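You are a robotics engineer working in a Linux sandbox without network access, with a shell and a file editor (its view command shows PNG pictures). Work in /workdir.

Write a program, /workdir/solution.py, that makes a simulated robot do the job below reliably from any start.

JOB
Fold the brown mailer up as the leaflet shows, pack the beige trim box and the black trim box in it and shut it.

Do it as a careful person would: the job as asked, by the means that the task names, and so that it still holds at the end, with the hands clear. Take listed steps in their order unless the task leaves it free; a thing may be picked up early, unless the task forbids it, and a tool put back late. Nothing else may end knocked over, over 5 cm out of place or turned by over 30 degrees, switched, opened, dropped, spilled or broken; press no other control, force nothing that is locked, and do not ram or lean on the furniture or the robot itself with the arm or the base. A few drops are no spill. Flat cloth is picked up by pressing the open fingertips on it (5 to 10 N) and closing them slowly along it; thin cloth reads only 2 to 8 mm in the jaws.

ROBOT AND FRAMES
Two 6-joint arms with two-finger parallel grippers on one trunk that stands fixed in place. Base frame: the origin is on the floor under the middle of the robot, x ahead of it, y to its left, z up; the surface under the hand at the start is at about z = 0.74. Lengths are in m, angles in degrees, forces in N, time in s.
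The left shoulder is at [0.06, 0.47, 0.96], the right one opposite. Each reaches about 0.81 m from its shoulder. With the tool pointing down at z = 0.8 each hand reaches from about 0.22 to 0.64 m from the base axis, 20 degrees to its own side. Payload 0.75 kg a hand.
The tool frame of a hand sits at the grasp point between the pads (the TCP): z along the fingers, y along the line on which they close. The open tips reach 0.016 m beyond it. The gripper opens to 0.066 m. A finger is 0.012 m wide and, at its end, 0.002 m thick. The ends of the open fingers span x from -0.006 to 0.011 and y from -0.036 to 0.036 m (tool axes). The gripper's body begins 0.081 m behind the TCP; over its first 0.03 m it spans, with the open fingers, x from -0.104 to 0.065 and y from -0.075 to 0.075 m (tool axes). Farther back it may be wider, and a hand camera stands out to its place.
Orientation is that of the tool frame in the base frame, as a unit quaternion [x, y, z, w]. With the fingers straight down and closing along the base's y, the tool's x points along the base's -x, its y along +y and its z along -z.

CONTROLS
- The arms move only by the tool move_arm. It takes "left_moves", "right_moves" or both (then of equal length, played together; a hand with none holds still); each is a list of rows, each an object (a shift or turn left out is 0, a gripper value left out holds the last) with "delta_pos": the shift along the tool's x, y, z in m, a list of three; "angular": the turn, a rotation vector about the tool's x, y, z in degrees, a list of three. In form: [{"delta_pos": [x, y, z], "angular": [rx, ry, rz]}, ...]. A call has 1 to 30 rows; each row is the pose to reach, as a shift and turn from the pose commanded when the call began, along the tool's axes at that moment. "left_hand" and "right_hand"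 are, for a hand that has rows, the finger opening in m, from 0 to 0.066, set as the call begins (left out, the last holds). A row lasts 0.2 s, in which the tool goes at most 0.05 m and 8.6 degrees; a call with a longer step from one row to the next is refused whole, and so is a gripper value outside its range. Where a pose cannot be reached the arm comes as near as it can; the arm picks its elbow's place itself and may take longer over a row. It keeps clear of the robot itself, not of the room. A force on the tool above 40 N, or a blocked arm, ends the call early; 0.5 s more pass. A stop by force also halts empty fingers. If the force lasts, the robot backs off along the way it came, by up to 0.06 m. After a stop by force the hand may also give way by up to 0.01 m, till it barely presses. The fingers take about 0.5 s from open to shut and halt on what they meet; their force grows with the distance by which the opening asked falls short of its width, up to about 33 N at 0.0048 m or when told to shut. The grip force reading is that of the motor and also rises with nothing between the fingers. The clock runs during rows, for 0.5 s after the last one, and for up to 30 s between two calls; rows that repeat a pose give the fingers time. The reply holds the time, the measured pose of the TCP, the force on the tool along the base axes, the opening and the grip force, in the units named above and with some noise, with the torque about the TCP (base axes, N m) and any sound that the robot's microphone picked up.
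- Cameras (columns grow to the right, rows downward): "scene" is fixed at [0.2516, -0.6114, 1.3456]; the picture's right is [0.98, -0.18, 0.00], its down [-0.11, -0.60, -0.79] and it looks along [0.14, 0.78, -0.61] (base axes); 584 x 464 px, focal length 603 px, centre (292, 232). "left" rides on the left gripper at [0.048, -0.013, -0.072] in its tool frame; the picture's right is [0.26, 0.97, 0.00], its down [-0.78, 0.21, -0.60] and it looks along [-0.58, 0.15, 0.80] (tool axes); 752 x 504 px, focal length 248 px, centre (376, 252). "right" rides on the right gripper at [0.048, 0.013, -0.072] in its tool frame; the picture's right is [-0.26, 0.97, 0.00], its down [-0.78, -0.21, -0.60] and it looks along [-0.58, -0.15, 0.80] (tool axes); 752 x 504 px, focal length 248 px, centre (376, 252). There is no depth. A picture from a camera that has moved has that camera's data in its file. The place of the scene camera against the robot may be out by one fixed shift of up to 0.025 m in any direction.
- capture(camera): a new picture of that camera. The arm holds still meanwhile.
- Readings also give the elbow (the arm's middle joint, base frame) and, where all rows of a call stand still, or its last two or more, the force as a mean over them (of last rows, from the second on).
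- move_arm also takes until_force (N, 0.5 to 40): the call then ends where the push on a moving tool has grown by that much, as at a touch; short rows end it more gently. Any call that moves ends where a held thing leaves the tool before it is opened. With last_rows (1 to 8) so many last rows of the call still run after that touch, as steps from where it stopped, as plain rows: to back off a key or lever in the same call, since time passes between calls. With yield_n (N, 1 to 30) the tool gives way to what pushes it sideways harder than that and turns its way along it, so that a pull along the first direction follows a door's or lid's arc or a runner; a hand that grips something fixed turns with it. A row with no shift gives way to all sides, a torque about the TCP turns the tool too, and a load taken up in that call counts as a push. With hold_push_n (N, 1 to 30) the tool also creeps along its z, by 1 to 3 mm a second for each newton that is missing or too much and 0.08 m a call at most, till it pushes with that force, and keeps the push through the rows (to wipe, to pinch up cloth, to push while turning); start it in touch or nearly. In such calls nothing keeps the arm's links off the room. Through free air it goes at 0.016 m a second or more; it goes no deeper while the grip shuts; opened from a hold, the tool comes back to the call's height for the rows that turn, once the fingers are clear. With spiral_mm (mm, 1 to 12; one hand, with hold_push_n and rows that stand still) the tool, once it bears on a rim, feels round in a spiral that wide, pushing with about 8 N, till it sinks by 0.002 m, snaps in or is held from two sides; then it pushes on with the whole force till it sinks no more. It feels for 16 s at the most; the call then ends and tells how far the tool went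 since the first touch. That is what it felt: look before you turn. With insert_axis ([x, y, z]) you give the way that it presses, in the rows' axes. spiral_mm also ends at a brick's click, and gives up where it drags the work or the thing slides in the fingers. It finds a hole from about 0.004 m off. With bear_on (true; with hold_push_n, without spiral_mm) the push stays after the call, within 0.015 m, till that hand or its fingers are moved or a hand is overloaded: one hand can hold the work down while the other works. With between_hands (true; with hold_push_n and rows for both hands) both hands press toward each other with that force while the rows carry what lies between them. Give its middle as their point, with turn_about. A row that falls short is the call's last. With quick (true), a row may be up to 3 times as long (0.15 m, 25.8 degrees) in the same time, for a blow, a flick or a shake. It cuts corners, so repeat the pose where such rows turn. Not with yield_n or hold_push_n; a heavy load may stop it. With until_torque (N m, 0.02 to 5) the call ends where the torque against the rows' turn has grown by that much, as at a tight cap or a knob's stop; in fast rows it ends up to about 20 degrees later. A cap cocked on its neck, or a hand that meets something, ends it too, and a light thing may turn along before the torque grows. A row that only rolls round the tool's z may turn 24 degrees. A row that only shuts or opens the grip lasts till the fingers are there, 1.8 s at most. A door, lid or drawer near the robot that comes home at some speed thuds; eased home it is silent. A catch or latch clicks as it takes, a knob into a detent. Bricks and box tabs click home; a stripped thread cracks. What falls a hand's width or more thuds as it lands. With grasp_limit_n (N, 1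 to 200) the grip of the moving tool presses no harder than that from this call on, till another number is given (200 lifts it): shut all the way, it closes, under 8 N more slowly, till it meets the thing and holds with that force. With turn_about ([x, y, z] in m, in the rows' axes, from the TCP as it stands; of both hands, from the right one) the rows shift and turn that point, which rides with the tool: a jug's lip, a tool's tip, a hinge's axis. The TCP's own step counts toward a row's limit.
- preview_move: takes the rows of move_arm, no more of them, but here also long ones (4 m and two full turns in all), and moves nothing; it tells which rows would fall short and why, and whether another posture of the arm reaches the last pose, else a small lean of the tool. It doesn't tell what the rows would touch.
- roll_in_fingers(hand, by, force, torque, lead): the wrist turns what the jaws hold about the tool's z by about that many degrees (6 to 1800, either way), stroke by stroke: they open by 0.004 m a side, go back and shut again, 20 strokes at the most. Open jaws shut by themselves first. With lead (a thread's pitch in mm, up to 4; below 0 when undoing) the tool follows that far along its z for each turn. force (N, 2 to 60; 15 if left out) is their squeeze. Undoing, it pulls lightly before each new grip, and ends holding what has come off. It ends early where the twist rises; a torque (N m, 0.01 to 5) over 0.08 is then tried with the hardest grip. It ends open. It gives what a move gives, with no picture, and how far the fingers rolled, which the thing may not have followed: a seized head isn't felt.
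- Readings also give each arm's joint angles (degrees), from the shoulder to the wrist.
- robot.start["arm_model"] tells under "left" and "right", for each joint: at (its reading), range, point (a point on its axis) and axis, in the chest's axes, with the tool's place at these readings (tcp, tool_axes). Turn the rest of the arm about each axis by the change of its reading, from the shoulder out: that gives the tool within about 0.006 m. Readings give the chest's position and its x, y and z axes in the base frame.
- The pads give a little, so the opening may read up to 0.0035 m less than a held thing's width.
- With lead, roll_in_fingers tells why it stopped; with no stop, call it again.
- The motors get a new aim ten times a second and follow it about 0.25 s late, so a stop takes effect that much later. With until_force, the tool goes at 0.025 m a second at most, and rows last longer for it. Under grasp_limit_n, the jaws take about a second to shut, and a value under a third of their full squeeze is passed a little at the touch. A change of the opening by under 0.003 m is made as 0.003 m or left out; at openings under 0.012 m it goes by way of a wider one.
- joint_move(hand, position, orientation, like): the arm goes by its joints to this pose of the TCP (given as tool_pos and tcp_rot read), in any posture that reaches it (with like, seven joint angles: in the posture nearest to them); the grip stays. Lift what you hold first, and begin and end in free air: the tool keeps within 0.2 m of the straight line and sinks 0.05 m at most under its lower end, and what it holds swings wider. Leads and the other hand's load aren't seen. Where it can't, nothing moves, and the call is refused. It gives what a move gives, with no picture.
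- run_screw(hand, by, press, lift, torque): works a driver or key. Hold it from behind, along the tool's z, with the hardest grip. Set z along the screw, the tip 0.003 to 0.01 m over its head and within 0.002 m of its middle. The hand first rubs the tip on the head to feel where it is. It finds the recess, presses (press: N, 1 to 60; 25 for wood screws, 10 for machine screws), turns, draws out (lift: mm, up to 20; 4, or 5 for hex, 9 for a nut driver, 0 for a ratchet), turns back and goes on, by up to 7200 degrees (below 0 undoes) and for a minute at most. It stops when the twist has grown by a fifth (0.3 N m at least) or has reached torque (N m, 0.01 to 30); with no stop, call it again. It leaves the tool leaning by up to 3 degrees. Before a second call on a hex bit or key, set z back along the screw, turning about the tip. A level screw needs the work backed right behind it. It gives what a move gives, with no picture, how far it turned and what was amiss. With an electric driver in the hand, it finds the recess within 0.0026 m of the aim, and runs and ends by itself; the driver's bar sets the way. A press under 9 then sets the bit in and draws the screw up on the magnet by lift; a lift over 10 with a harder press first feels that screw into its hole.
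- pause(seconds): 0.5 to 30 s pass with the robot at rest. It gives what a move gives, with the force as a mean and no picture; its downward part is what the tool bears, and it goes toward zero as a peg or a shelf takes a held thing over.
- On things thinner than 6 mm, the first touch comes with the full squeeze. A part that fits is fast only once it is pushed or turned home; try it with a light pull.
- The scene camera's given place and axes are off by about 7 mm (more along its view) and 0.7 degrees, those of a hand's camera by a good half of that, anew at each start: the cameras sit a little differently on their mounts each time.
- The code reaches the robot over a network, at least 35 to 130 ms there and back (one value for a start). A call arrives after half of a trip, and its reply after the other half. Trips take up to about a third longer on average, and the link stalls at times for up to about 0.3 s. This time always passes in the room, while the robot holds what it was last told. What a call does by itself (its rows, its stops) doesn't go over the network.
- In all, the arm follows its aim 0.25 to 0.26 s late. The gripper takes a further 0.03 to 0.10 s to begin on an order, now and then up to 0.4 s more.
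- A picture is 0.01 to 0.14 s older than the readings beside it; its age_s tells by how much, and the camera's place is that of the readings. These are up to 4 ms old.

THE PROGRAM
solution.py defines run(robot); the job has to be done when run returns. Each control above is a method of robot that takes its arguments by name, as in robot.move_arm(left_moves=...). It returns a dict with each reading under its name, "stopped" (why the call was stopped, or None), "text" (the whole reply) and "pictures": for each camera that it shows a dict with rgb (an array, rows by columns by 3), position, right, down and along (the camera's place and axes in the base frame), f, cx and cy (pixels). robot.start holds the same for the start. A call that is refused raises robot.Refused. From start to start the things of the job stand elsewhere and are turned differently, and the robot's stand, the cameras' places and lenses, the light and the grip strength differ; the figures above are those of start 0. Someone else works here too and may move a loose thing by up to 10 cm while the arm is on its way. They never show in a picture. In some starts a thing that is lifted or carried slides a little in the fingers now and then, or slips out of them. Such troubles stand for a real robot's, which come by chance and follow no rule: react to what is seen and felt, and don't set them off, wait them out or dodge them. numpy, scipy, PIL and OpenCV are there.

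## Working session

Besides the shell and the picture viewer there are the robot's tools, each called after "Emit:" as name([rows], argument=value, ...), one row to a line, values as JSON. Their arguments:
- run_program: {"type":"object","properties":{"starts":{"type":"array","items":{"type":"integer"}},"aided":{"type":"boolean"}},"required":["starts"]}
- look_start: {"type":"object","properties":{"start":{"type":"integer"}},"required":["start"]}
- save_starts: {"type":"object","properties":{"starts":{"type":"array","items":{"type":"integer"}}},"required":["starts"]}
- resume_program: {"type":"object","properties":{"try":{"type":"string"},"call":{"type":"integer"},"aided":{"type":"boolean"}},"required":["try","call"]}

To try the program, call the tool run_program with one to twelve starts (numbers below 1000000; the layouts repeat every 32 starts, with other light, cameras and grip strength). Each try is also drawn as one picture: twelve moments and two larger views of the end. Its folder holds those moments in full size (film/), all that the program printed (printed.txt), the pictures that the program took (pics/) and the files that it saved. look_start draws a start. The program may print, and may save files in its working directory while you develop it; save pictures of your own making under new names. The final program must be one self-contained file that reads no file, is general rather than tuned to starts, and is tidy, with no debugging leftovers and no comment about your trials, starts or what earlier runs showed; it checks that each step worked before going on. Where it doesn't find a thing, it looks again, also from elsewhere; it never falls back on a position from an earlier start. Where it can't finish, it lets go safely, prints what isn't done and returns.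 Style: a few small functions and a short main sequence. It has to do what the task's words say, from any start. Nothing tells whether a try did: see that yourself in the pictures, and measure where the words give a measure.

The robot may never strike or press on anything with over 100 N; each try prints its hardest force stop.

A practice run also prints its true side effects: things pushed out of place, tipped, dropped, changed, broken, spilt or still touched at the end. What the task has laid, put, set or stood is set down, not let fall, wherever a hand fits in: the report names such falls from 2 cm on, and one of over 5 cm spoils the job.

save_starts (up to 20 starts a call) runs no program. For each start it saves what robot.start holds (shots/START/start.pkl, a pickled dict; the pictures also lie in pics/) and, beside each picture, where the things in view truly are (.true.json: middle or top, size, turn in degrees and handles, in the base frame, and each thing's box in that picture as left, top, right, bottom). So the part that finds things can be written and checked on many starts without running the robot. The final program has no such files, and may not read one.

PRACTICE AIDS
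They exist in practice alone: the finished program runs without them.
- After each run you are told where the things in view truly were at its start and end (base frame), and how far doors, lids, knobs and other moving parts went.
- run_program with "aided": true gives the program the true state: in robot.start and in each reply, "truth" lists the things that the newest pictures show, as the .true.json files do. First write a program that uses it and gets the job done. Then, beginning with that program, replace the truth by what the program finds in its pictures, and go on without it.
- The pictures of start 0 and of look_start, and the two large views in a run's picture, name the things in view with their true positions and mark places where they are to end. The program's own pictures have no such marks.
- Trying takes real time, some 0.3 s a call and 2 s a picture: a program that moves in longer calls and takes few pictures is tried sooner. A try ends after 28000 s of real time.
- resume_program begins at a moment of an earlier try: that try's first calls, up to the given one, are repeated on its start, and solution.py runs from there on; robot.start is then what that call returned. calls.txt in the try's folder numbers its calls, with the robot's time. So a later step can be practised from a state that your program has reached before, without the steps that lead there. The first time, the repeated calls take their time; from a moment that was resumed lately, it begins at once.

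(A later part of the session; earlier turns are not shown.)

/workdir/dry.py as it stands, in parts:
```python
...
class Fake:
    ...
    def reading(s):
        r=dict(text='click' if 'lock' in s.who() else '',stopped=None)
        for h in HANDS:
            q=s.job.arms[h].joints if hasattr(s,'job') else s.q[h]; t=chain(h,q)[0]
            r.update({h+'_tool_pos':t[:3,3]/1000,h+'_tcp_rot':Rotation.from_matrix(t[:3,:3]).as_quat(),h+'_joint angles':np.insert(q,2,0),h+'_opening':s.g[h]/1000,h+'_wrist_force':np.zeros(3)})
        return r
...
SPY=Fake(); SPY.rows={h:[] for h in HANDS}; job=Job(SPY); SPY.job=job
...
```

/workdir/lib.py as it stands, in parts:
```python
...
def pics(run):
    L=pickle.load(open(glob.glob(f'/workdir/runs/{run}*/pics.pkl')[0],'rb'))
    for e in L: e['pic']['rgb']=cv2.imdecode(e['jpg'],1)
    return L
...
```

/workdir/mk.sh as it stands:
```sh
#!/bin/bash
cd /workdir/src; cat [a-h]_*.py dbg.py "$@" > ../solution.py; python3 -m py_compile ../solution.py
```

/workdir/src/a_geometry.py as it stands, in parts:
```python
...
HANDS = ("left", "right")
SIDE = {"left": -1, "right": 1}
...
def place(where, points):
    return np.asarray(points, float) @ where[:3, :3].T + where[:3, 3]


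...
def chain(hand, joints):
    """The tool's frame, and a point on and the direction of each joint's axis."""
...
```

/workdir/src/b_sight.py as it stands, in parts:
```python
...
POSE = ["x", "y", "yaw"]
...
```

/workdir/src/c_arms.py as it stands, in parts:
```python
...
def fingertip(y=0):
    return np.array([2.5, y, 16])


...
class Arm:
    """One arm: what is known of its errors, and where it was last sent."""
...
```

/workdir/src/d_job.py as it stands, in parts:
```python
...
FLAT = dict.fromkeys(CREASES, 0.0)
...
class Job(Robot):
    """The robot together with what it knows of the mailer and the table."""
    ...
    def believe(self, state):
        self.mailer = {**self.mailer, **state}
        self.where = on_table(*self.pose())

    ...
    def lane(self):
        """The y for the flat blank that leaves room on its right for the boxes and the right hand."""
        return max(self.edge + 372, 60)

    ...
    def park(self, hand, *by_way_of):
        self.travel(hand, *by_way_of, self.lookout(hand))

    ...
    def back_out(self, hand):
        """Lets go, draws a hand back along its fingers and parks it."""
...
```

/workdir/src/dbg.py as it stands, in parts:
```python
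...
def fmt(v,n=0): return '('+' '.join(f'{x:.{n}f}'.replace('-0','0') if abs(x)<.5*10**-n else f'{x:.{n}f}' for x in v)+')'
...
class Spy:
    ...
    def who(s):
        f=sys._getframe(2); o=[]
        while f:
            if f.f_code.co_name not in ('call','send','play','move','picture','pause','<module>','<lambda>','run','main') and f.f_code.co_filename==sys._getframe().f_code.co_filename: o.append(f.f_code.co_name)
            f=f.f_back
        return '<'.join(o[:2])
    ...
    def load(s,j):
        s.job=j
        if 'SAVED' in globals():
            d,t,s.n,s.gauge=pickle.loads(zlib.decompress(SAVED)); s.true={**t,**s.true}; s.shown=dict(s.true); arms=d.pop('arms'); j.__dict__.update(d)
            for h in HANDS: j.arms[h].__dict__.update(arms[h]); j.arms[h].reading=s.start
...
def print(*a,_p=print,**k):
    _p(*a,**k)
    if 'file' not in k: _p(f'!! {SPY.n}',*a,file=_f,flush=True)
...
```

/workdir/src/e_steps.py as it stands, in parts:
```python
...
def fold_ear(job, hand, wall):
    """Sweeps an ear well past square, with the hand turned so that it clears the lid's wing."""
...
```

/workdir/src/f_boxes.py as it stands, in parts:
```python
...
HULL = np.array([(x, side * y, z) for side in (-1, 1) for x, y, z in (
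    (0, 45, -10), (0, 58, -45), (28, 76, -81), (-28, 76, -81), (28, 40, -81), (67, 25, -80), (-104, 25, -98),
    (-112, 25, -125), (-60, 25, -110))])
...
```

View /workdir/t_m.png

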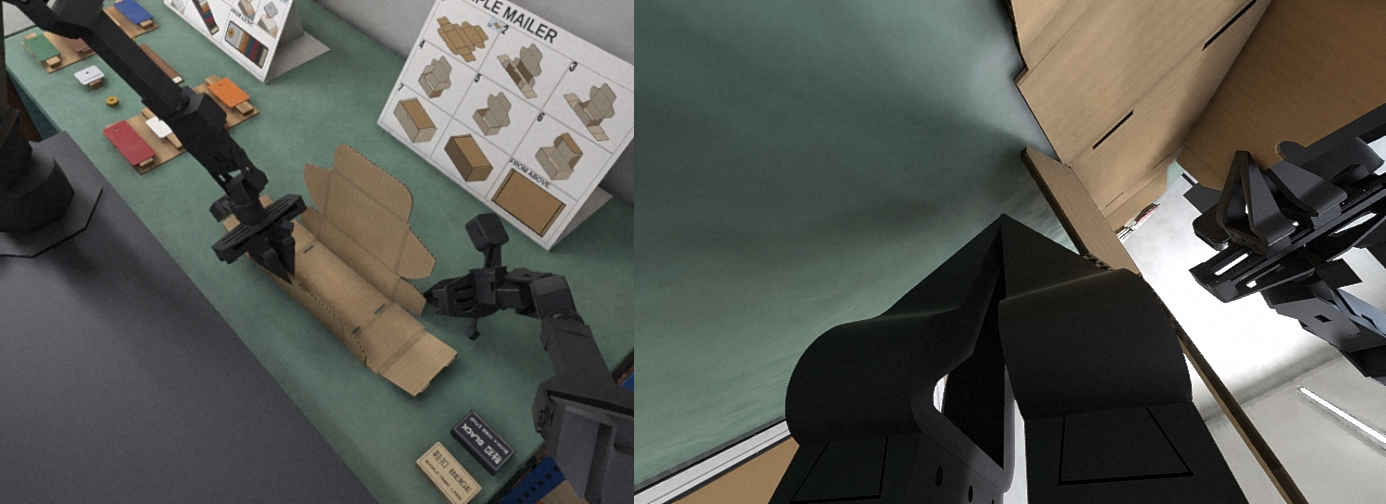

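Emit:
resume_program(try="125_start408", call=458, aided=true)

```text
start 408: the program ran to its end; ended at 870 s after 3 calls; force stops 0; side effects: ml box front is still touched; picture: runs/129_start408/film.png
truly, at the start (base frame, m): brown mailer middle [0.327, 0.186, 0.741], turned -81.0 degrees; trim box middle [0.351, -0.183, 0.75], turned -160.0 degrees; brown mailer inside top [0.331, 0.187, 0.743], turned -81.0 degrees; trim box middle [0.54, 0.015, 0.75], turned 161.0 degrees; brown mailer back wall middle [0.411, 0.2, 0.741], turned to -0.0 degrees (shut 90.0, open 0.0); brown mailer right inner wall middle [0.356, -0.001, 0.741], turned to 0.0 degrees (shut 90.0, open 0.0); brown mailer left back ear middle [0.393, 0.307, 0.741], turned to 0.0 degrees (shut 90.0, open 0.0); brown mailer left outer wall middle [0.308, 0.305, 0.741], turned to -0.0 degrees (shut 90.0, open 0.0); brown mailer front wall middle [0.243, 0.173, 0.741], turned to 0.0 degrees (shut 90.0, open 0.0); brown mailer right wall top middle [0.351, 0.033, 0.741], turned to 0.0 degrees (shut 90.0, open 0.0); brown mailer left wall top middle [0.303, 0.339, 0.741], turned to 0.0 degrees (shut 90.0, open 0.0); brown mailer lid middle [0.494, 0.213, 0.741], turned to -0.0 degrees (shut 90.0, open 0.0); brown mailer left front ear middle [0.227, 0.28, 0.741], turned to -0.0 degrees (shut 90.0, open 0.0); brown mailer right back ear middle [0.427, 0.092, 0.741], turned to 0.0 degrees (shut 90.0, open 0.0); brown mailer left lid wing middle [0.479, 0.312, 0.741], turned to 0.0 degrees (shut 90.0, open 0.0); brown mailer right outer wall middle [0.346, 0.068, 0.741], turned to -0.0 degrees (shut 90.0, open 0.0)
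truly, at the end (base frame, m): brown mailer middle [0.357, 0.089, 0.741], turned -86.0 degrees; trim box middle [0.285, -0.232, 0.75], turned -91.0 degrees; brown mailer inside top [0.361, 0.089, 0.743], turned -86.0 degrees; trim box middle [0.354, -0.231, 0.75], turned 91.0 degrees; brown mailer front wall middle [0.302, 0.085, 0.773], turned to 87.9 degrees (shut 90.0, open 0.0); brown mailer left front ear middle [0.294, 0.193, 0.772], turned to -2.6 degrees (shut 90.0, open 0.0); brown mailer right lid wing middle [0.434, -0.007, 0.856], turned to 0.0 degrees (shut 90.0, open 0.0); brown mailer left outer wall middle [0.349, 0.208, 0.742], turned to 0.1 degrees (shut 90.0, open 0.0); brown mailer back wall middle [0.416, 0.092, 0.773], turned to 81.5 degrees (shut 90.0, open 0.0); brown mailer left back ear middle [0.411, 0.201, 0.771], turned to -5.2 degrees (shut 90.0, open 0.0); brown mailer left wall top middle [0.347, 0.243, 0.742], turned to 0.8 degrees (shut 90.0, open 0.0); brown mailer right back ear middle [0.427, -0.015, 0.771], turned to -12.4 degrees (shut 90.0, open 0.0); brown mailer right inner wall middle [0.369, -0.099, 0.751], turned to 16.0 degrees (shut 90.0, open 0.0); brown mailer lid middle [0.428, 0.093, 0.856], turned to 0.5 degrees (shut 90.0, open 0.0); brown mailer right front ear middle [0.306, -0.023, 0.771], turned to -7.4 degrees (shut 90.0, open 0.0); brown mailer left lid wing middle [0.421, 0.193, 0.856], turned to 0.3 degrees (shut 90.0, open 0.0)
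truly, parts that move: brown mailer back wall turns from 90 (shut) to 0 (open) degrees: -0 at the start, -0 to 82.3 on the way, 81.5 at the end; brown mailer right inner wall turns from 90 (shut) to 0 (open) degrees: 0 at the start, 0 to 16 on the way, 16 at the end; brown mailer left back ear turns from 90 (shut) to 0 (open) degrees: 0 at the start, -5.2 to 0 on the way, -5.2 at the end; brown mailer left outer wall turns from 90 (shut) to 0 (open) degrees: -0 at the start, -0 to 0.1 on the way, 0.1 at the end; brown mailer front wall turns from 90 (shut) to 0 (open) degrees: 0 at the start, 0 to 88.9 on the way, 87.9 at the end; brown mailer right wall top turns from 90 (shut) to 0 (open) degrees: 0 at the start, 0 to 1.1 on the way, 1.1 at the end; brown mailer left wall top turns from 90 (shut) to 0 (open) degrees: 0 at the start, 0 to 0.8 on the way, 0.8 at the end; brown mailer lid turns from 90 (shut) to 0 (open) degrees: -0 at the start, -0 to 0.5 on the way, 0.5 at the end
t: 869.7
left_tool_pos: [0.3076, 0.127, 0.7976]
left_tcp_rot: [0.68, -0.663, 0.235, 0.207]
left_wrist_force: [-1.4, 2.6, 1.9]
left_torque: [-0.15, -0.07, -0.08]
left_opening: 0.0022
left_gripper_force: 19.5
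left_joint angles: [43.3, 22.7, 0.0, 125.7, 83.3, 23.8, 58.2]
left_elbow: [0.184, 0.3531, 1.214]
right_tool_pos: [0.444, -0.1122, 0.8759]
right_tcp_rot: [-0.529, 0.749, 0.387, 0.1]
right_wrist_force: [-4.7, -1.6, 0.8]
right_torque: [0.07, -0.04, -0.13]
right_opening: 0.0
right_gripper_force: 18.0
right_joint angles: [26.9, 37.3, 0.0, 82.8, 52.9, 65.8, -69.2]
right_elbow: [0.2641, -0.3658, 1.162]
right joints allow a turn about the tool's z of: [240.0, -100.0]
the right forearm leant on something, up to 12 N
chest position: [-0.0, -0.0, 0.9599]
chest axes: [[1.0, 0.0, 0.0], [0.0, 1.0, 0.0], [0.0, 0.0, 1.0]]
stops so far: 4
stopped in row 5 (right hand): the arm was blocked (forearm on something outside); the commanded pose is now the measured one
pts [[  60. -470.  960.]
 [  60. -470.  960.]
 [ 265. -367. 1162.]
 [ 496. -250. 1011.]
 [ 496. -250. 1011.]
 [ 496. -250. 1011.]]
tool [[  -0.39   -0.88   -0.27  442.38]
 [  -0.73    0.12    0.67 -116.22]
 [  -0.56    0.46   -0.69  872.88]
 [   0.      0.      0.      1.  ]]
{'x': 357.0, 'y': 89.0, 'yaw': -86.0, 'back': 81.5, 'innerR': 16.0, 'bearL': -5.2, 'outerL': 0.1, 'front': 87.9, 'topR': 1.1, 'topL': 0.8, 'lid': 0.5, 'fearL': -2.6, 'bearR': -12.4, 'wingL': 0.3, 'outerR': 0.0, 'innerL': 15.4, 'fearR': -7.4, 'wingR': 0.0, 'tuck': 0.6}
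```

```bash
cd /workdir && sed -n '448,459p;483,510p' runs/125_start408/calls.txt | tr '\n' ';'; cat > t25.py <<'EOF'
# blue upright: visual hull from the right hand's pictures
import sys,pickle,numpy as np,cv2,importlib.util
spec=importlib.util.spec_from_file_location('S','final_v3.py'); S=importlib.util.module_from_spec(spec); spec.loader.exec_module(S)
P=[p for p in pickle.load(open(f'runs/{sys.argv[1]}/pics.pkl','rb')) if p['h']=='right' and p['n']>88]
X,Y=np.meshgrid(np.arange(250,650,3.),np.arange(-520,-200,3.))
out=[]
for z in (700,760,820):
    yes=np.zeros(X.shape); no=np.zeros(X.shape)
    for p in P:
        rgb=cv2.imdecode(p['jpg'],1).astype(float); cam=p['camera']; k=p['pic']
        blue=(rgb[...,2]>1.35*rgb[...,0]+4)&(rgb[...,2]>1.15*rgb[...,1])
        blue=cv2.morphologyEx(np.uint8(blue),cv2.MORPH_CLOSE,np.ones((9,9)))>0
        clear=(rgb.mean(2)>45)&~blue
        L=(np.dstack([X,Y,X*0+z])-cam[:3,3])@cam[:3,:3]; ok=L[...,2]>20
        u=L[...,0]*k['f']/L[...,2]+k['cx']; v=L[...,1]*k['f']/L[...,2]+k['cy']; ok&=(u>0)&(u<751)&(v>0)&(v<503)
        ui,vi=np.clip(u,0,751).astype(int),np.clip(v,0,503).astype(int)
        yes+=ok&blue[vi,ui]; no+=ok&clear[vi,ui]
    m=(yes>=3)&(no<=0.1*yes)
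    n,lab,st,_=cv2.connectedComponentsWithStats(np.uint8(m))
    for i in range(1,n):
        if st[i,4]>8: print(z,'x',X[lab==i].min(),X[lab==i].max(),'y',Y[lab==i].min(),Y[lab==i].max(),'views',yes[lab==i].max())
EOF
python3 t25.py 126_start408; echo; python3 t25.py 126_start405
```

```text
448 855.6 s move_arm;449 858.9 s move_arm;450 860.1 s move_arm;451 861.2 s move_arm;452 862.4 s move_arm;453 863.8 s move_arm;454 865.5 s move_arm;455 867.2 s move_arm;456 868.0 s move_arm;457 868.0 s capture;458 869.7 s move_arm;459 870.5 s joint_move;483 905.0 s move_arm;484 908.3 s move_arm;485 909.5 s move_arm;486 910.8 s move_arm;487 912.8 s move_arm;488 914.5 s move_arm;489 915.3 s move_arm;490 915.3 s capture;491 916.6 s move_arm;492 917.4 s joint_move;493 918.2 s joint_move;494 918.9 s joint_move;495 920.2 s move_arm;496 920.9 s joint_move;497 921.7 s joint_move;498 922.5 s joint_move;499 924.7 s move_arm;500 925.5 s joint_move;501 926.2 s joint_move;502 927.0 s joint_move;503 928.4 s move_arm;504 929.1 s move_arm;505 933.7 s move_arm;506 934.4 s joint_move;507 935.8 s move_arm;508 937.8 s move_arm;509 938.5 s move_arm;510 944.3 s move_arm;700 x 424.0 649.0 y -520.0 -307.0 views 29.0
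700 x 586.0 610.0 y -355.0 -349.0 views 5.0
760 x 340.0 349.0 y -520.0 -502.0 views 7.0
760 x 409.0 649.0 y -520.0 -286.0 views 21.0
820 x 337.0 355.0 y -520.0 -457.0 views 7.0
820 x 391.0 649.0 y -520.0 -280.0 views 20.0
820 x 493.0 556.0 y -475.0 -403.0 views 7.0

700 x 487.0 589.0 y -520.0 -430.0 views 14.0
760 x 460.0 586.0 y -520.0 -391.0 views 14.0
820 x 343.0 355.0 y -520.0 -484.0 views 6.0
820 x 442.0 559.0 y -520.0 -367.0 views 13.0
820 x 523.0 541.0 y -478.0 -451.0 views 7.0
```

```bash
cd /workdir && grep -l "leant" runs/*/out.txt | tr '\n' ' '; echo; grep -h "leant" runs/1[12]*/out.txt | cut -c1-200 | head -20; echo; grep -c "" runs/119_*/out.txt | tr '\n' ' '; grep -h "rack" runs/119_*/out.txt runs/122_*/out.txt runs/126_*/out.txt | awk '{print $2}' | sort | uniq -c; ls *.py | tr '\n' ' '; sed -n 1,80p dry2.py
```

```text
runs/129_start408/out.txt 
the right forearm leant on something, up to 12 N

runs/119_start210/out.txt:693 runs/119_start215/out.txt:697 runs/119_start217/out.txt:744 runs/119_start42/out.txt:750 runs/119_start69/out.txt:713 runs/119_start70/out.txt:751 runs/119_start73/out.txt:736 runs/119_start76/out.txt:627 runs/119_start78/out.txt:643 runs/119_start81/out.txt:692 runs/119_start83/out.txt:723 runs/119_start90/out.txt:748       2 back_out<withdraw
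     15 reach<raise_side
      1 travel<hold_front
      6 travel<park
     12 travel<raise_side
dry.py dry2.py ed.py final_v1.py final_v2.py final_v3.py lib.py m124.py mont.py opt.py plot.py reachstat.py show.py solution.py t1.py t10.py t11.py t12.py t13.py t14.py t15.py t16.py t17.py t18.py t19.py t2.py t20.py t21.py t22.py t23.py t24.py t25.py t3.py t4.py t5.py t6.py t7.py t8.py t9.py # table of least q5 / least q3 for each step against the mailer's pose
import sys
s=open('/workdir/dry.py').read(); argv=sys.argv[1:]; sys.argv=sys.argv[:1]
exec(s[:s.index('for a in sys.argv')])
Q=[]
def mv(s,**k):
    for h in HANDS:
        if h+'_moves' in k:
            s.g[h]=max(k.get(h+'_hand',s.g[h]/1000)*1000,(55 if 'prick' in s.who() else 2.6)*(k.get('grasp_limit_n',200)<200)); Q.extend(q for _,q in s.rows[h]); s.rows[h]=[]
    return s.reading()
Fake.move_arm=mv; Job.look=lambda s,*a,**k:None; Job.picture=lambda s,h:None; Arm.learn=lambda s:None
W=dict(front=85,back=86); E={f'{s} {w} ear':95 for s in SIDE for w in ('front','back')}; S={f'{s} {w}':90 for s in SIDE for w in ('outer','top','inner')}
STEPS=dict(prickR=({},prick_up,1,217.5,0,22,13,38),prickL=({},prick_up,-1,217.5,0,22,13,38),prickB=({},prick_up,-1,133.5,81,16,8,38),prickF=({},prick_up,-1,133.5,-81,16,8,38),liftB=({'back':11},lift_back),liftF=({'front':11},lift_front),
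 foldF=({'front':40},fold_front),foldB=({'back':40},fold_back),earsR=(W,fold_two_ears,'right'),earsL=(W,fold_two_ears,'left'),stand=({**W,**E},stand_back),sideR=({**W,**E},fold_side,'right'),sideL=({**W,**E},fold_side,'left'),
 wingR=({**W,**E,**S},fold_wing,'right'),wingL=({**W,**E,**S},fold_wing,'left'),tuck=({**W,**E,**S},fold_tuck),lid=({**W,**E,**S,'tuck':55},shut_lid))
names=argv[0].split(',') if argv[0]!='all' else list(STEPS)
print(' '*14,*[f'{n:>7}' for n in names])
for p in eval(argv[1]):
    row=[]
    for n in names:
        st,f,*a=STEPS[n]; job.believe({**FLAT,**st,**dict(zip(POSE,p))})
        for h in HANDS: job.park(h)
        Q.clear()
        try: f(job,*a); q=np.array(Q); row.append(f'{q[:,4].min():.0f}/{q[:,1].max():.0f}'+'!'*int(abs(q[:,[3,5]]).max()>170 or q[:,4].max()>122))
        except Missed as e: row.append('X')
    print(f'{str(p):14}'.replace(', ',' ').ljust(14),*[f'{r:>7}' for r in row])
```

```bash
cd /workdir && cat > t26.py <<'EOF'
# plan view of the table plane near the rack: upright's foot seen against z planes
import sys,pickle,numpy as np,cv2
tiles=[]
for run in sys.argv[1:]:
    P=[p for p in pickle.load(open(f'runs/{run}/pics.pkl','rb')) if p['h']=='right' and p['n']>88]
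    X,Y=np.meshgrid(np.arange(300,600,1.),np.arange(-200,-520,-1.))
    yes=np.zeros(X.shape); no=np.zeros(X.shape)
    for p in P:
        rgb=cv2.imdecode(p['jpg'],1).astype(float); cam=p['camera']; k=p['pic']
        blue=(rgb[...,0]>1.8*rgb[...,2]+4)&(rgb[...,0]>1.3*rgb[...,1])
        blue=cv2.morphologyEx(np.uint8(blue),cv2.MORPH_CLOSE,np.ones((11,11)))>0
        clear=(rgb.mean(2)>40)&~blue
        for z in (680,720,760,800,840):
            L=(np.dstack([X,Y,X*0+z])-cam[:3,3])@cam[:3,:3]; ok=L[...,2]>20
            u=L[...,0]*k['f']/L[...,2]+k['cx']; v=L[...,1]*k['f']/L[...,2]+k['cy']; ok&=(u>0)&(u<751)&(v>0)&(v<503)
            ui,vi=np.clip(u,0,751).astype(int),np.clip(v,0,503).astype(int)
            yes+=ok&blue[vi,ui]; no+=ok&clear[vi,ui]
    r=yes/(yes+no+3); m=r>0.9*r.max()
    print(run,round(r.max(),2),'x',X[m].min(),X[m].max(),'y',Y[m].min(),Y[m].max())
    im=cv2.applyColorMap(np.uint8(255*(r/r.max())**3),cv2.COLORMAP_JET)
    for x in range(300,600,50): cv2.line(im,(x-300,0),(x-300,320),(90,90,90)); cv2.putText(im,str(x),(x-298,12),0,.35,(255,255,255))
    for y in range(250,520,50): cv2.line(im,(0,y-200),(300,y-200),(90,90,90)); cv2.putText(im,str(-y),(2,y-202),0,.35,(255,255,255))
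    cv2.putText(im,run,(90,312),0,.45,(255,255,255)); tiles.append(im)
cv2.imwrite('t_m.png',np.hstack(tiles))
EOF
python3 t26.py 126_start408 119_start90 119_start215 119_start42 119_start69; sed -n 1,60p dry.py
```

```text
126_start408 0.78 x 582.0 588.0 y -502.0 -490.0
119_start90 0.91 x 530.0 583.0 y -514.0 -415.0
119_start215 0.6 x 514.0 548.0 y -515.0 -406.0
119_start42 0.65 x 516.0 599.0 y -519.0 -484.0
119_start69 0.62 x 538.0 599.0 y -480.0 -422.0
# dry.py: runs solution.py's main against a robot that follows perfectly; prints tight clearances
import sys,os
os.chdir('/tmp'); src=open('/workdir/solution.py').read(); exec(src); DRY=True
from scipy.spatial import cKDTree
def log(*a): print(*a)
class Fake:
    class Refused(Exception): pass
    def __init__(s): s.g={h:66. for h in HANDS}; s.q={'left':np.array([-40,0,100,0,50,0.]),'right':np.array([-40,0,100,0,50,0.])}; s.start=s.reading(); s.start['pictures']={h:dict(right=[1,0,0],down=[0,1,0],along=[0,0,1],position=[0,0,0]) for h in HANDS}; s.true={}; s.n=0
    def reading(s):
        r=dict(text='click' if 'lock' in s.who() else '',stopped=None)
        for h in HANDS:
            q=s.job.arms[h].joints if hasattr(s,'job') else s.q[h]; t=chain(h,q)[0]
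            r.update({h+'_tool_pos':t[:3,3]/1000,h+'_tcp_rot':Rotation.from_matrix(t[:3,:3]).as_quat(),h+'_joint angles':np.insert(q,2,0),h+'_opening':s.g[h]/1000,h+'_wrist_force':np.zeros(3)})
        return r
    who=Spy.who
    def move_arm(s,**k):
        b=s.job; s.n+=1
        for h in HANDS:
            if h+'_moves' not in k: continue
            s.g[h]=max(k.get(h+'_hand',s.g[h]/1000)*1000,(55 if 'prick' in s.who() else 2.6)*(k.get('grasp_limit_n',200)<200)); n=len(k[h+'_moves']); rows,s.rows[h]=s.rows[h][:n],s.rows[h][n:]; o=b.arms[OTHER[h]]; who=s.who()
            if not rows: continue
            c=near(h,[t for t,_ in rows],s.g[h],b.mailer,who.startswith('travel'),cKDTree(np.vstack(list(handpts(o.hand,o.aim(),s.g[o.hand]).values()))[::3]),getattr(b,'edge',None),MARGIN)
            Q=np.array([q for _,q in rows]); lim=Q[:,4].min()<14 or Q[:,4].max()>120 or abs(Q[:,[3,5]]).max()>168 or Q[:,1].min()<-100 or Q[:,2].min()<22
            if h=='right' and b.edge:
                A=np.vstack([np.linspace(*chain(h,q)[1][2:4],12) for _,q in rows]); d=np.hypot(np.maximum(385-A[:,0],0),A[:,1]-b.edge+18).min() if (A[:,0]>385).all() else np.where(A[:,0]>385,A[:,1]-b.edge+18,np.hypot(385-A[:,0],np.maximum(A[:,1]-b.edge+18,0))).min()
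                if d-35<MARGIN: c+=f' forearm:{d-35:.0f}'
            if ONLY and not any(o in c for o in ONLY): continue
            if c or lim: print(s.n,who,h[0],fmt(place(np.linalg.inv(b.where)@rows[-1][0],fingertip())),*(['q'+fmt(Q.min(0))+fmt(Q.max(0))] if lim else []),'|',c)
        return s.reading()
    def pause(s,**k): return s.reading()
    def joint_move(s,**k): return s.reading()
    def capture(s,*a,**k): pass
    def keep(s,*a): print('==',*a)
MARGIN=10; ONLY=()
SPY=Fake(); SPY.rows={h:[] for h in HANDS}; job=Job(SPY); SPY.job=job
if 'SAVED' in globals():
    d,t,n,_=pickle.loads(zlib.decompress(SAVED)); arms=d.pop('arms'); job.__dict__.update(d); SPY.true=t; job.believe({**job.mailer,**t})
    for h in HANDS: job.arms[h].joints=arms[h]['joints']+arms[h]['zero']
for a in job.arms.values(): a.reading=SPY.reading()
for a in sys.argv[1:]: exec(a)
job.believe(job.mailer)
Job.look=lambda s,expected=None,hands=None:s.believe(expected) if expected and 'x' not in expected else None
Job.picture=lambda s,h:None; Arm.learn=lambda s:None
for h in HANDS: job.park(h)
for st in RUN: st(job)
```

View /workdir/t_m.png

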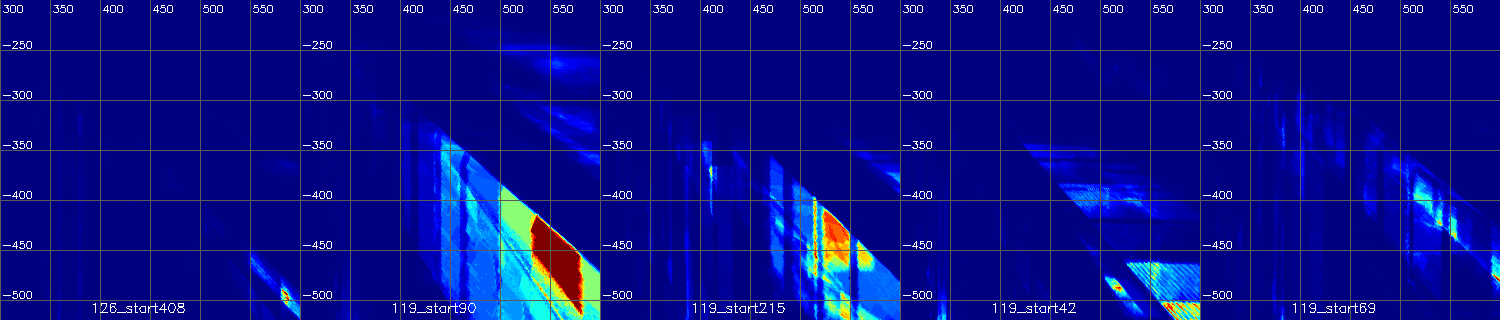

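```bash
cd /workdir && sed -i 's/blue=(rgb\[...,0\]>1.8\*rgb\[...,2\]+4)&(rgb\[...,0\]>1.3\*rgb\[...,1\])/blue=(rgb[...,2]>1.8*rgb[...,0]+4)\&(rgb[...,2]>1.3*rgb[...,1])/' t26.py && python3 t26.py 126_start408 119_start90 119_start215 119_start42 119_start69 && python3 - <<'EOF'
import pickle,cv2,numpy as np
t=cv2.imread('/workdir/t_m.png'); r=[]
for run in ('126_start408','119_start90','119_start215'):
    P=[p for p in pickle.load(open(f'/workdir/runs/{run}/pics.pkl','rb')) if p['h']=='right' and p['n']>88 and 'spot_box' in p['who']]
    p=P[-1]; im=cv2.imdecode(p['jpg'],1)[...,::-1].copy(); cam=p['camera']; k=p['pic']
    e={'126_start408':-280,'119_start90':-230,'119_start215':-330}[run]
    for x in range(300,551,50):
        L=(np.array([x,e,740.])-cam[:3,3])@cam[:3,:3]; u,v=L[:2]*k['f']/L[2]+[k['cx'],k['cy']]
        cv2.circle(im,(int(u),int(v)),3,(0,255,255),-1); cv2.putText(im,str(x),(int(u),int(v)+16),0,.5,(0,255,255))
    r.append(im[:330,100:600])
cv2.imwrite('/workdir/t_m.png',np.vstack([t,np.hstack(r)]))
EOF
```

```text
126_start408 0.97 x 430.0 599.0 y -483.0 -311.0
119_start90 0.97 x 379.0 599.0 y -463.0 -253.0
119_start215 0.95 x 492.0 599.0 y -469.0 -365.0
119_start42 0.96 x 387.0 520.0 y -519.0 -377.0
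119_start69 0.98 x 475.0 599.0 y -419.0 -309.0
```

View /workdir/t_m.png

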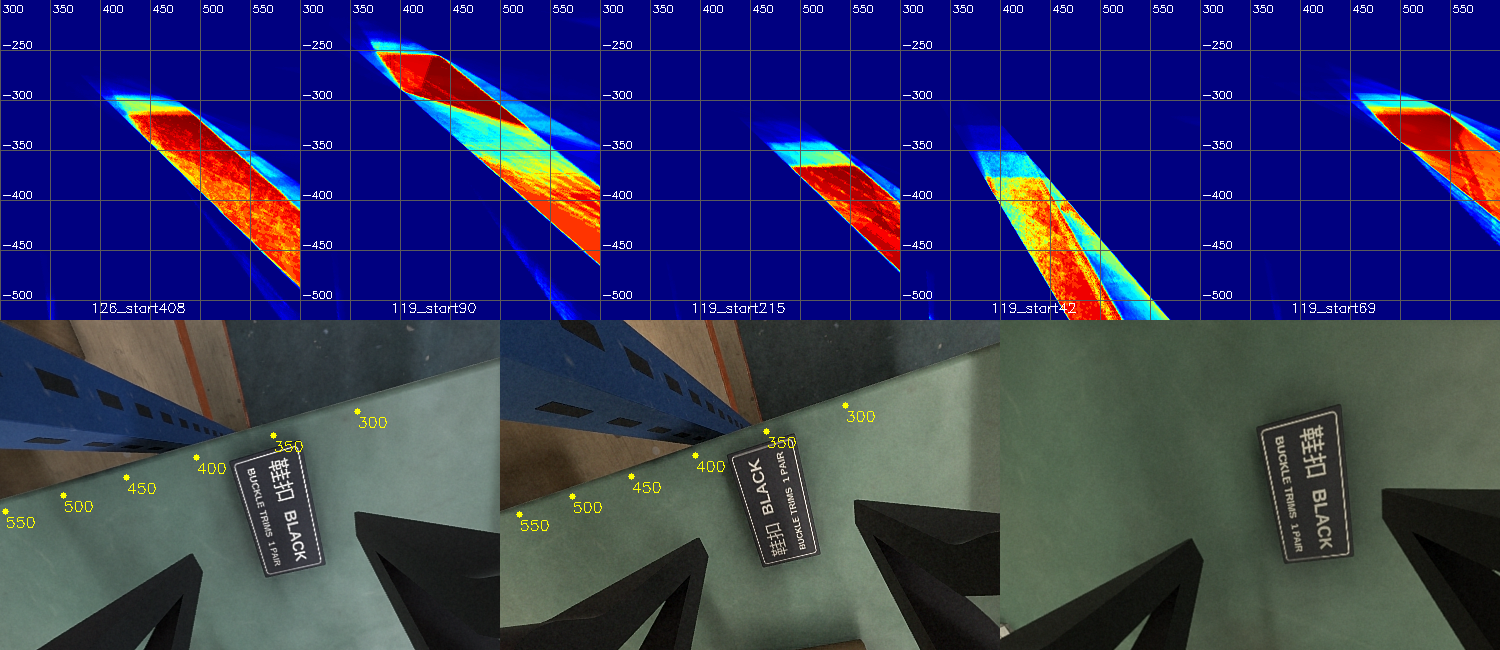

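```bash
cd /workdir && grep -E "^[#.][0-9]+ reach" runs/126_start408/out.txt | awk '$3=="r"' | cut -c1-110 | head -60
```

```text
.99 reach<grasp_box r (368 -35 33) e(1 0 0) F(0 0 3) 
.105 reach<carry_box r (407 -107 19) e(0 -1 -1) F(-1 1 3) g41.3 
.117 reach<press r (206 184 28) e(3 -2 -2) F(-1 1 3) 
.118 reach<press r (202 187 29) e(-1 1 -1) F(10 -13 3) 
.139 reach<grasp_box r (245 118 34) e(-1 3 1) F(-2 0 2) 
.140 reach<grasp_box r (246 116 32) e(1 0 -1) F(-2 2 2) 
.146 reach<carry_box r (417 -40 20) e(0 -2 0) F(-1 0 3) g41.3 
.147 reach<carry_box r (418 -38 20) e(1 0 0) F(0 0 3) g41.3 
.169 reach<press r (151 25 12) e(1 0 -1) F(2 -2 3) 
.182 reach<prick_up r (173 1 12) e(1 1 2) F(-1 0 3) 
.183 reach<prick_up r (172 0 12) e(-1 0 2) F(5 -3 2) 
.184 reach<prick_up r (171 0 11) e(-1 0 1) F(2 -1 3) 
.229 reach<press r (12 -10 11) e(2 0 -2) F(0 2 2) 
.230 reach<press r (13 -9 9) e(3 1 -3) F(8 -4 3) 
.231 reach<press r (11 -10 12) e(1 0 -1) F(6 -2 3) 
.265 reach<press r (44 19 13) e(-1 -1 1) F(-1 1 3) 
.286 reach<press r (45 20 10) e(0 0 -2) F(3 -1 3) 
.287 reach<press r (45 21 13) e(0 1 1) F(0 -1 3) 
.309 reach<press r (151 27 12) e(1 2 -1) F(4 -3 3) 
.310 reach<press r (149 26 11) e(-1 1 -1) F(6 -4 2) 
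.311 reach<press r (149 25 12) e(-1 0 -1) F(6 -4 2) 
.324 reach<press r (44 21 18) e(-1 1 6) F(3 -2 3) 
.325 reach<press r (46 21 13) e(1 1 1) F(7 -5 3) 
.361 reach<press r (145 2 14) e(-1 2 1) F(1 -2 4) 
.362 reach<press r (146 1 14) e(0 1 1) F(2 -3 4) 
.407 reach<fold_ear r (116 88 18) e(-1 0 0) F(5 -7 4) 
.414 reach<fold_ear r (122 -81 33) e(-1 1 0) F(4 -2 5) 
.449 reach<hold_front r (52 -60 76) e(2 1 0) F(7 -3 2) g44.0 
.450 reach<hold_front r (50 -61 75) e(0 1 -1) F(6 -4 3) g44.0 
.482 reach<hold_front r (52 -57 77) e(2 0 1) F(6 -4 3) g44.0 
.483 reach<hold_front r (50 -57 76) e(0 1 0) F(7 -4 3) g44.0 
#511 reach<raise_side r (231 -4 7) e(-1 1 2) F(3 -4 4)  | rack:-6
#512 reach<raise_side r (231 -4 7) e(-1 1 2) F(1 -1 3)  | rack:-6
#513 reach<raise_side r (232 -6 3) e(0 -1 -2) F(3 -4 4)  | rack:-6
.546 reach<press r (86 -6 73) e(2 2 -4) F(-1 1 3) 
.547 reach<press r (83 -9 76) e(-1 -1 -1) F(-1 1 3) 
.548 reach<press r (85 -10 75) e(1 -2 -2) F(3 -3 2) 
.549 reach<press r (81 -5 79) e(-3 3 2) F(-1 1 3) 
.583 reach<hold_front r (52 -56 75) e(2 -1 -1) F(6 -3 3) g44.0 
.584 reach<hold_front r (51 -58 77) e(1 -2 1) F(5 -2 3) g44.0 
.585 reach<hold_front r (51 -55 75) e(1 1 -1) F(5 -3 3) g44.0 
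.640 reach<hold_front r (51 -56 77) e(1 0 1) F(5 -3 3) g44.0 
.669 reach<grasp_box r (270 -92 32) e(0 -1 -1) F(-1 0 3) 
.677 reach<carry_box r (-25 6 25) e(1 1 -1) F(12 -7 1) g41.3 
.696 reach<grasp_box r (276 -23 31) e(2 -3 -2) F(0 1 3) 
.697 reach<grasp_box r (275 -22 33) e(2 -2 0) F(2 -2 3) 
.698 reach<grasp_box r (274 -21 33) e(1 -1 0) F(0 -1 4) 
.706 reach<carry_box r (23 5 26) e(0 0 0) F(9 -6 2) g41.8 
#748 reach<fold_wing r (120 70 109) e(-1 -1 1) F(5 -5 2) wingR=2
.764 reach<hold_lid r (52 51 237) e(0 -2 -2) F(9 -7 -1) g55.5 
.765 reach<hold_lid r (50 53 239) e(-2 0 -1) F(8 -7 -2) g55.5 
.788 reach<press r (85 -6 76) e(1 -1 0) F(3 -3 3) 
.812 reach<press r (85 -3 75) e(1 2 -1) F(0 0 3) 
.813 reach<press r (84 -6 75) e(0 -1 -1) F(0 1 2) 
```

```bash
cd /workdir && ./mk.sh x1.py && cat > dry3.py <<'EOF'
# least distance of the right forearm's axis from the rack's upright, per step, and in a retreat from each call
import sys
s=open('/workdir/dry.py').read(); argv=sys.argv[1:]; sys.argv=sys.argv[:1]
exec(s[:s.index('for a in sys.argv')])
Q=[];ENDS=[]
def mv(s,**k):
    for h in HANDS:
        if h+'_moves' in k:
            s.g[h]=max(k.get(h+'_hand',s.g[h]/1000)*1000,(55 if 'prick' in s.who() else 2.6)*(k.get('grasp_limit_n',200)<200))
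            if h=='right': Q.extend(q for _,q in s.rows[h]); ENDS.append((job.arms[h].joints.copy(),dict(job.mailer)))
            s.rows[h]=[]
    return s.reading()
Fake.move_arm=mv; Job.look=lambda s,*a,**k:None; Job.picture=lambda s,h:None; Arm.learn=lambda s:None
W=dict(front=85,back=86); E={f'{s} {w} ear':95 for s in SIDE for w in ('front','back')}; S={f'{s} {w}':90 for s in SIDE for w in ('outer','top','inner')}
def clr(Q,edge):
    o=[999,999]
    for q in Q:
        t,p,_=chain('right',q)
        for i,A in enumerate((np.linspace(p[2],p[3],30),place(t,HULL))):
            dx,dy=390-A[:,0],A[:,1]-edge+33
            o[i]=min(o[i],np.where((dx<0)&(dy<0),np.maximum(dx,dy),np.hypot(np.maximum(dx,0),np.maximum(dy,0))).min())
    return o
print('step'.ljust(8),*[f'{e:>16}' for e in (-230,-280,-330)])
rows={}
for edge in (-230,-280,-330):
    job.edge=edge; L=job.lane(); y=max(edge+370,38); P=(342,L if L<110 else 165,-93); C=(368,y,-87-y/20)
    STEPS=dict(prickR=(P,{},prick_up,1,217.5,0,22,13,38),liftB=((352,L,-90),{'back':11},lift_back),liftF=((352,L,-90),{'front':11},lift_front),
     foldF=((352,L,-90),{'front':40},fold_front),foldB=((352,L,-87),{'back':40},fold_back),earsR=((371,L,-87),{**W,'right back ear':-12},fold_two_ears,'right'),earsL=((371,L,-87),W,fold_two_ears,'left'),
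     sideR=((348,L,-87),{**W,**E},fold_side,'right'),sideL=((382,42,-97),{**W,**E},fold_side,'left'),
     wingR=(C,{**W,**E,**S},fold_wing,'right'),wingL=(C,{**W,**E,**S},fold_wing,'left'),tuck=(C,{**W,**E,**S},fold_tuck))
    for n,(p,st,f,*a) in STEPS.items():
        job.believe({**FLAT,**st,**dict(zip(POSE,np.add(p,eval(argv[0]) if argv else 0)))})
        for h in HANDS: job.park(h)
        Q.clear(); ENDS.clear()
        try: f(job,*a)
        except Missed as e: print(n,e)
        c=clr(Q,edge); ends=list(ENDS); Q.clear()
        for q,m in ends:
            job.believe(m); job.arms['right'].joints=q; job.arms['right'].reading=SPY.reading()
            try: job.back_out('right')
            except Missed as e: print(n,'back',e)
        b=clr(Q,edge); rows.setdefault(n,[]).append(f'{c[0]:.0f}/{c[1]:.0f} b {b[0]:.0f}/{b[1]:.0f}')
for n,r in rows.items(): print(n.ljust(8),*[f'{x:>16}' for x in r])
EOF
python3 dry3.py
```

```text
step                 -230             -280             -330
prickR   999/999 b 999/999 169/129 b 168/129 186/141 b 185/141
liftB    173/121 b 173/121 173/121 b 173/121 183/134 b 183/134
liftF    159/121 b 142/121 170/121 b 151/121 183/134 b 170/134
foldF    159/121 b 142/121 170/121 b 151/121 183/134 b 170/134
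foldB      116/85 b 86/41   123/85 b 90/41 141/103 b 108/59
earsR       33/78 b -9/30     43/78 b 1/30    65/95 b 25/47
earsL     133/77 b 142/94  137/77 b 148/94 153/94 b 164/111
sideR        60/57 b 24/4     62/57 b 24/4    78/75 b 32/22
sideL       115/5 b 111/6  131/42 b 130/50  154/87 b 154/98
wingR      51/104 b 17/78   58/103 b 23/83   69/103 b 32/88
wingL     76/104 b 96/109 75/104 b 103/109 77/104 b 112/109
tuck     132/109 b 95/109 133/109 b 89/109 135/109 b 85/109
```

```bash
cd /workdir && python3 - <<'EOF'
import glob,re,numpy as np,collections
seqs=[]
for f in glob.glob('runs/119_*/out.txt')+glob.glob('runs/122_*/out.txt')+glob.glob('runs/126_*/out.txt'):
    cur=None;last=-9
    for l in open(f):
        m=re.match(r'[#.](\d+) (reach<\w+) (\w) \(.*?\) e\((.*?)\)',l)
        if not m: continue
        n=int(m[1]); e=np.array(m[4].split(),float)
        if n==last+1 and cur and cur[0]==(m[2],m[3]): cur[1].append(e)
        else: cur=[(m[2],m[3]),[e],f[5:-8],n]; seqs.append(cur)
        last=n
print(collections.Counter(len(s[1]) for s in seqs))
for k in range(4):
    E=np.array([np.linalg.norm(s[1][k]) for s in seqs if len(s[1])>k]); print(k,len(E),np.percentile(E,[25,50,75,90,99,100]).round(1))
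for s in seqs:
    if len(s[1])>=4 and np.linalg.norm(s[1][3])>2.9: print(s[2],s[3],s[0],[e.astype(int).tolist() for e in s[1]])
EOF
cat >> dry3.py <<'EOF'
if len(argv)>1:
    job.edge=-230; L=job.lane(); job.believe({**FLAT,**W,'right back ear':-12,**dict(zip(POSE,(371,L,-87)))})
    for h in HANDS: job.park(h)
    Q.clear(); fold_ear(job,'right','back')
    for q in Q[::2]: t,p,_=chain('right',q); print(fmt(place(np.linalg.inv(job.where)@t,fingertip())),fmt(p[3]),fmt(clr([q],-230)))
EOF
python3 dry3.py 0 1 | tail -32
```

```text
Counter({1: 494, 2: 195, 3: 140, 4: 55})
0 884 [1.4 1.7 2.4 3.2 4.5 6.3]
1 390 [1.4 1.7 2.4 3.2 5.1 5.8]
2 195 [1.4 2.  2.8 3.7 4.7 7.5]
3 55 [1.4 2.2 3.  3.6 5.1 5.1]
119_start70 145 ('reach<grasp_box', 'r') [[0, -2, 0], [2, -2, 0], [1, -3, -2], [-1, 0, -5]]
119_start70 435 ('reach<fold_ear', 'r') [[0, -2, 1], [-1, -1, -1], [-1, -3, 0], [1, -1, 3]]
119_start73 563 ('reach<raise_side', 'l') [[1, 0, -2], [2, 1, -1], [-2, 1, 0], [-1, 3, 2]]
119_start73 741 ('reach<fold_wing', 'l') [[0, -2, 1], [2, -3, -1], [1, -2, -1], [0, -3, -3]]
119_start69 264 ('reach<press', 'r') [[1, -1, -2], [0, 2, 0], [1, 3, 2], [-3, -1, 3]]
119_start69 692 ('reach<fold_wing', 'r') [[-1, -2, -1], [-2, 0, 1], [-2, 1, 2], [1, 0, -3]]
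119_start81 156 ('reach<press', 'r') [[4, -1, -2], [-2, 3, 3], [3, -1, -2], [-1, -2, 2]]
119_start81 219 ('reach<press', 'r') [[1, -1, -2], [1, -2, -1], [1, 2, -2], [-2, 2, 1]]
119_start81 738 ('reach<lower_lid', 'l') [[0, 3, 0], [-1, -2, -2], [-2, -2, -1], [0, -1, -5]]
119_start90 252 ('reach<prick_up', 'l') [[0, -2, 0], [0, -1, 3], [-1, -2, -4], [-1, 1, -3]]
119_start90 344 ('reach<press', 'r') [[3, 0, -2], [-4, 0, -1], [-3, -1, 3], [3, 1, 0]]
119_start90 605 ('reach<hold_front', 'r') [[-1, 1, 2], [-1, 1, 2], [2, -2, -1], [1, -1, -3]]
122_start344 142 ('reach<grasp_box', 'r') [[0, 0, -3], [2, -3, -3], [2, -3, -3], [0, 0, 3]]
126_start408 546 ('reach<press', 'r') [[2, 2, -4], [-1, -1, -1], [1, -2, -2], [-3, 3, 2]]
126_start408 817 ('reach<lower_lid', 'l') [[-2, 0, 1], [-1, 1, -2], [1, 3, 0], [-1, 0, -3]]
(179 -36 182) (341 -152 1105) (110 116)
(173 -22 168) (365 -150 1088) (96 125)
(167 -7 155) (388 -149 1070) (82 129)
(162 8 142) (412 -151 1050) (68 130)
(158 24 129) (434 -155 1030) (54 133)
(156 41 116) (456 -161 1007) (40 135)
(148 58 101) (474 -158 987) (34 143)
(136 73 82) (488 -145 968) (35 156)
(126 86 62) (500 -134 947) (36 167)
(121 91 51) (505 -129 937) (37 172)
(117 87 20) (501 -125 906) (40 175)
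(118 81 19) (495 -126 905) (42 174)
(120 69 16) (483 -129 902) (46 172)
(122 59 17) (471 -132 903) (50 169)
(122 48 18) (453 -134 904) (57 168)
(118 38 18) (429 -133 904) (70 172)
(112 29 19) (397 -127 905) (90 175)
(104 23 20) (379 -118 905) (106 178)
(97 20 20) (375 -112 906) (111 184)
(90 19 21) (374 -105 907) (115 191)
(83 18 23) (375 -99 908) (118 199)
(73 20 24) (376 -90 907) (121 206)
(63 25 25) (377 -83 905) (124 206)
(55 33 25) (369 -77 898) (132 202)
(50 42 24) (361 -72 891) (139 198)
(56 32 25) (369 -78 898) (131 201)
(65 24 25) (374 -85 904) (125 203)
(77 19 24) (375 -94 907) (120 205)
(88 18 22) (374 -103 907) (116 194)
(96 19 20) (373 -111 906) (112 184)
(117 23 37) (378 -131 923) (99 164)
(137 27 54) (382 -151 940) (85 144)
```

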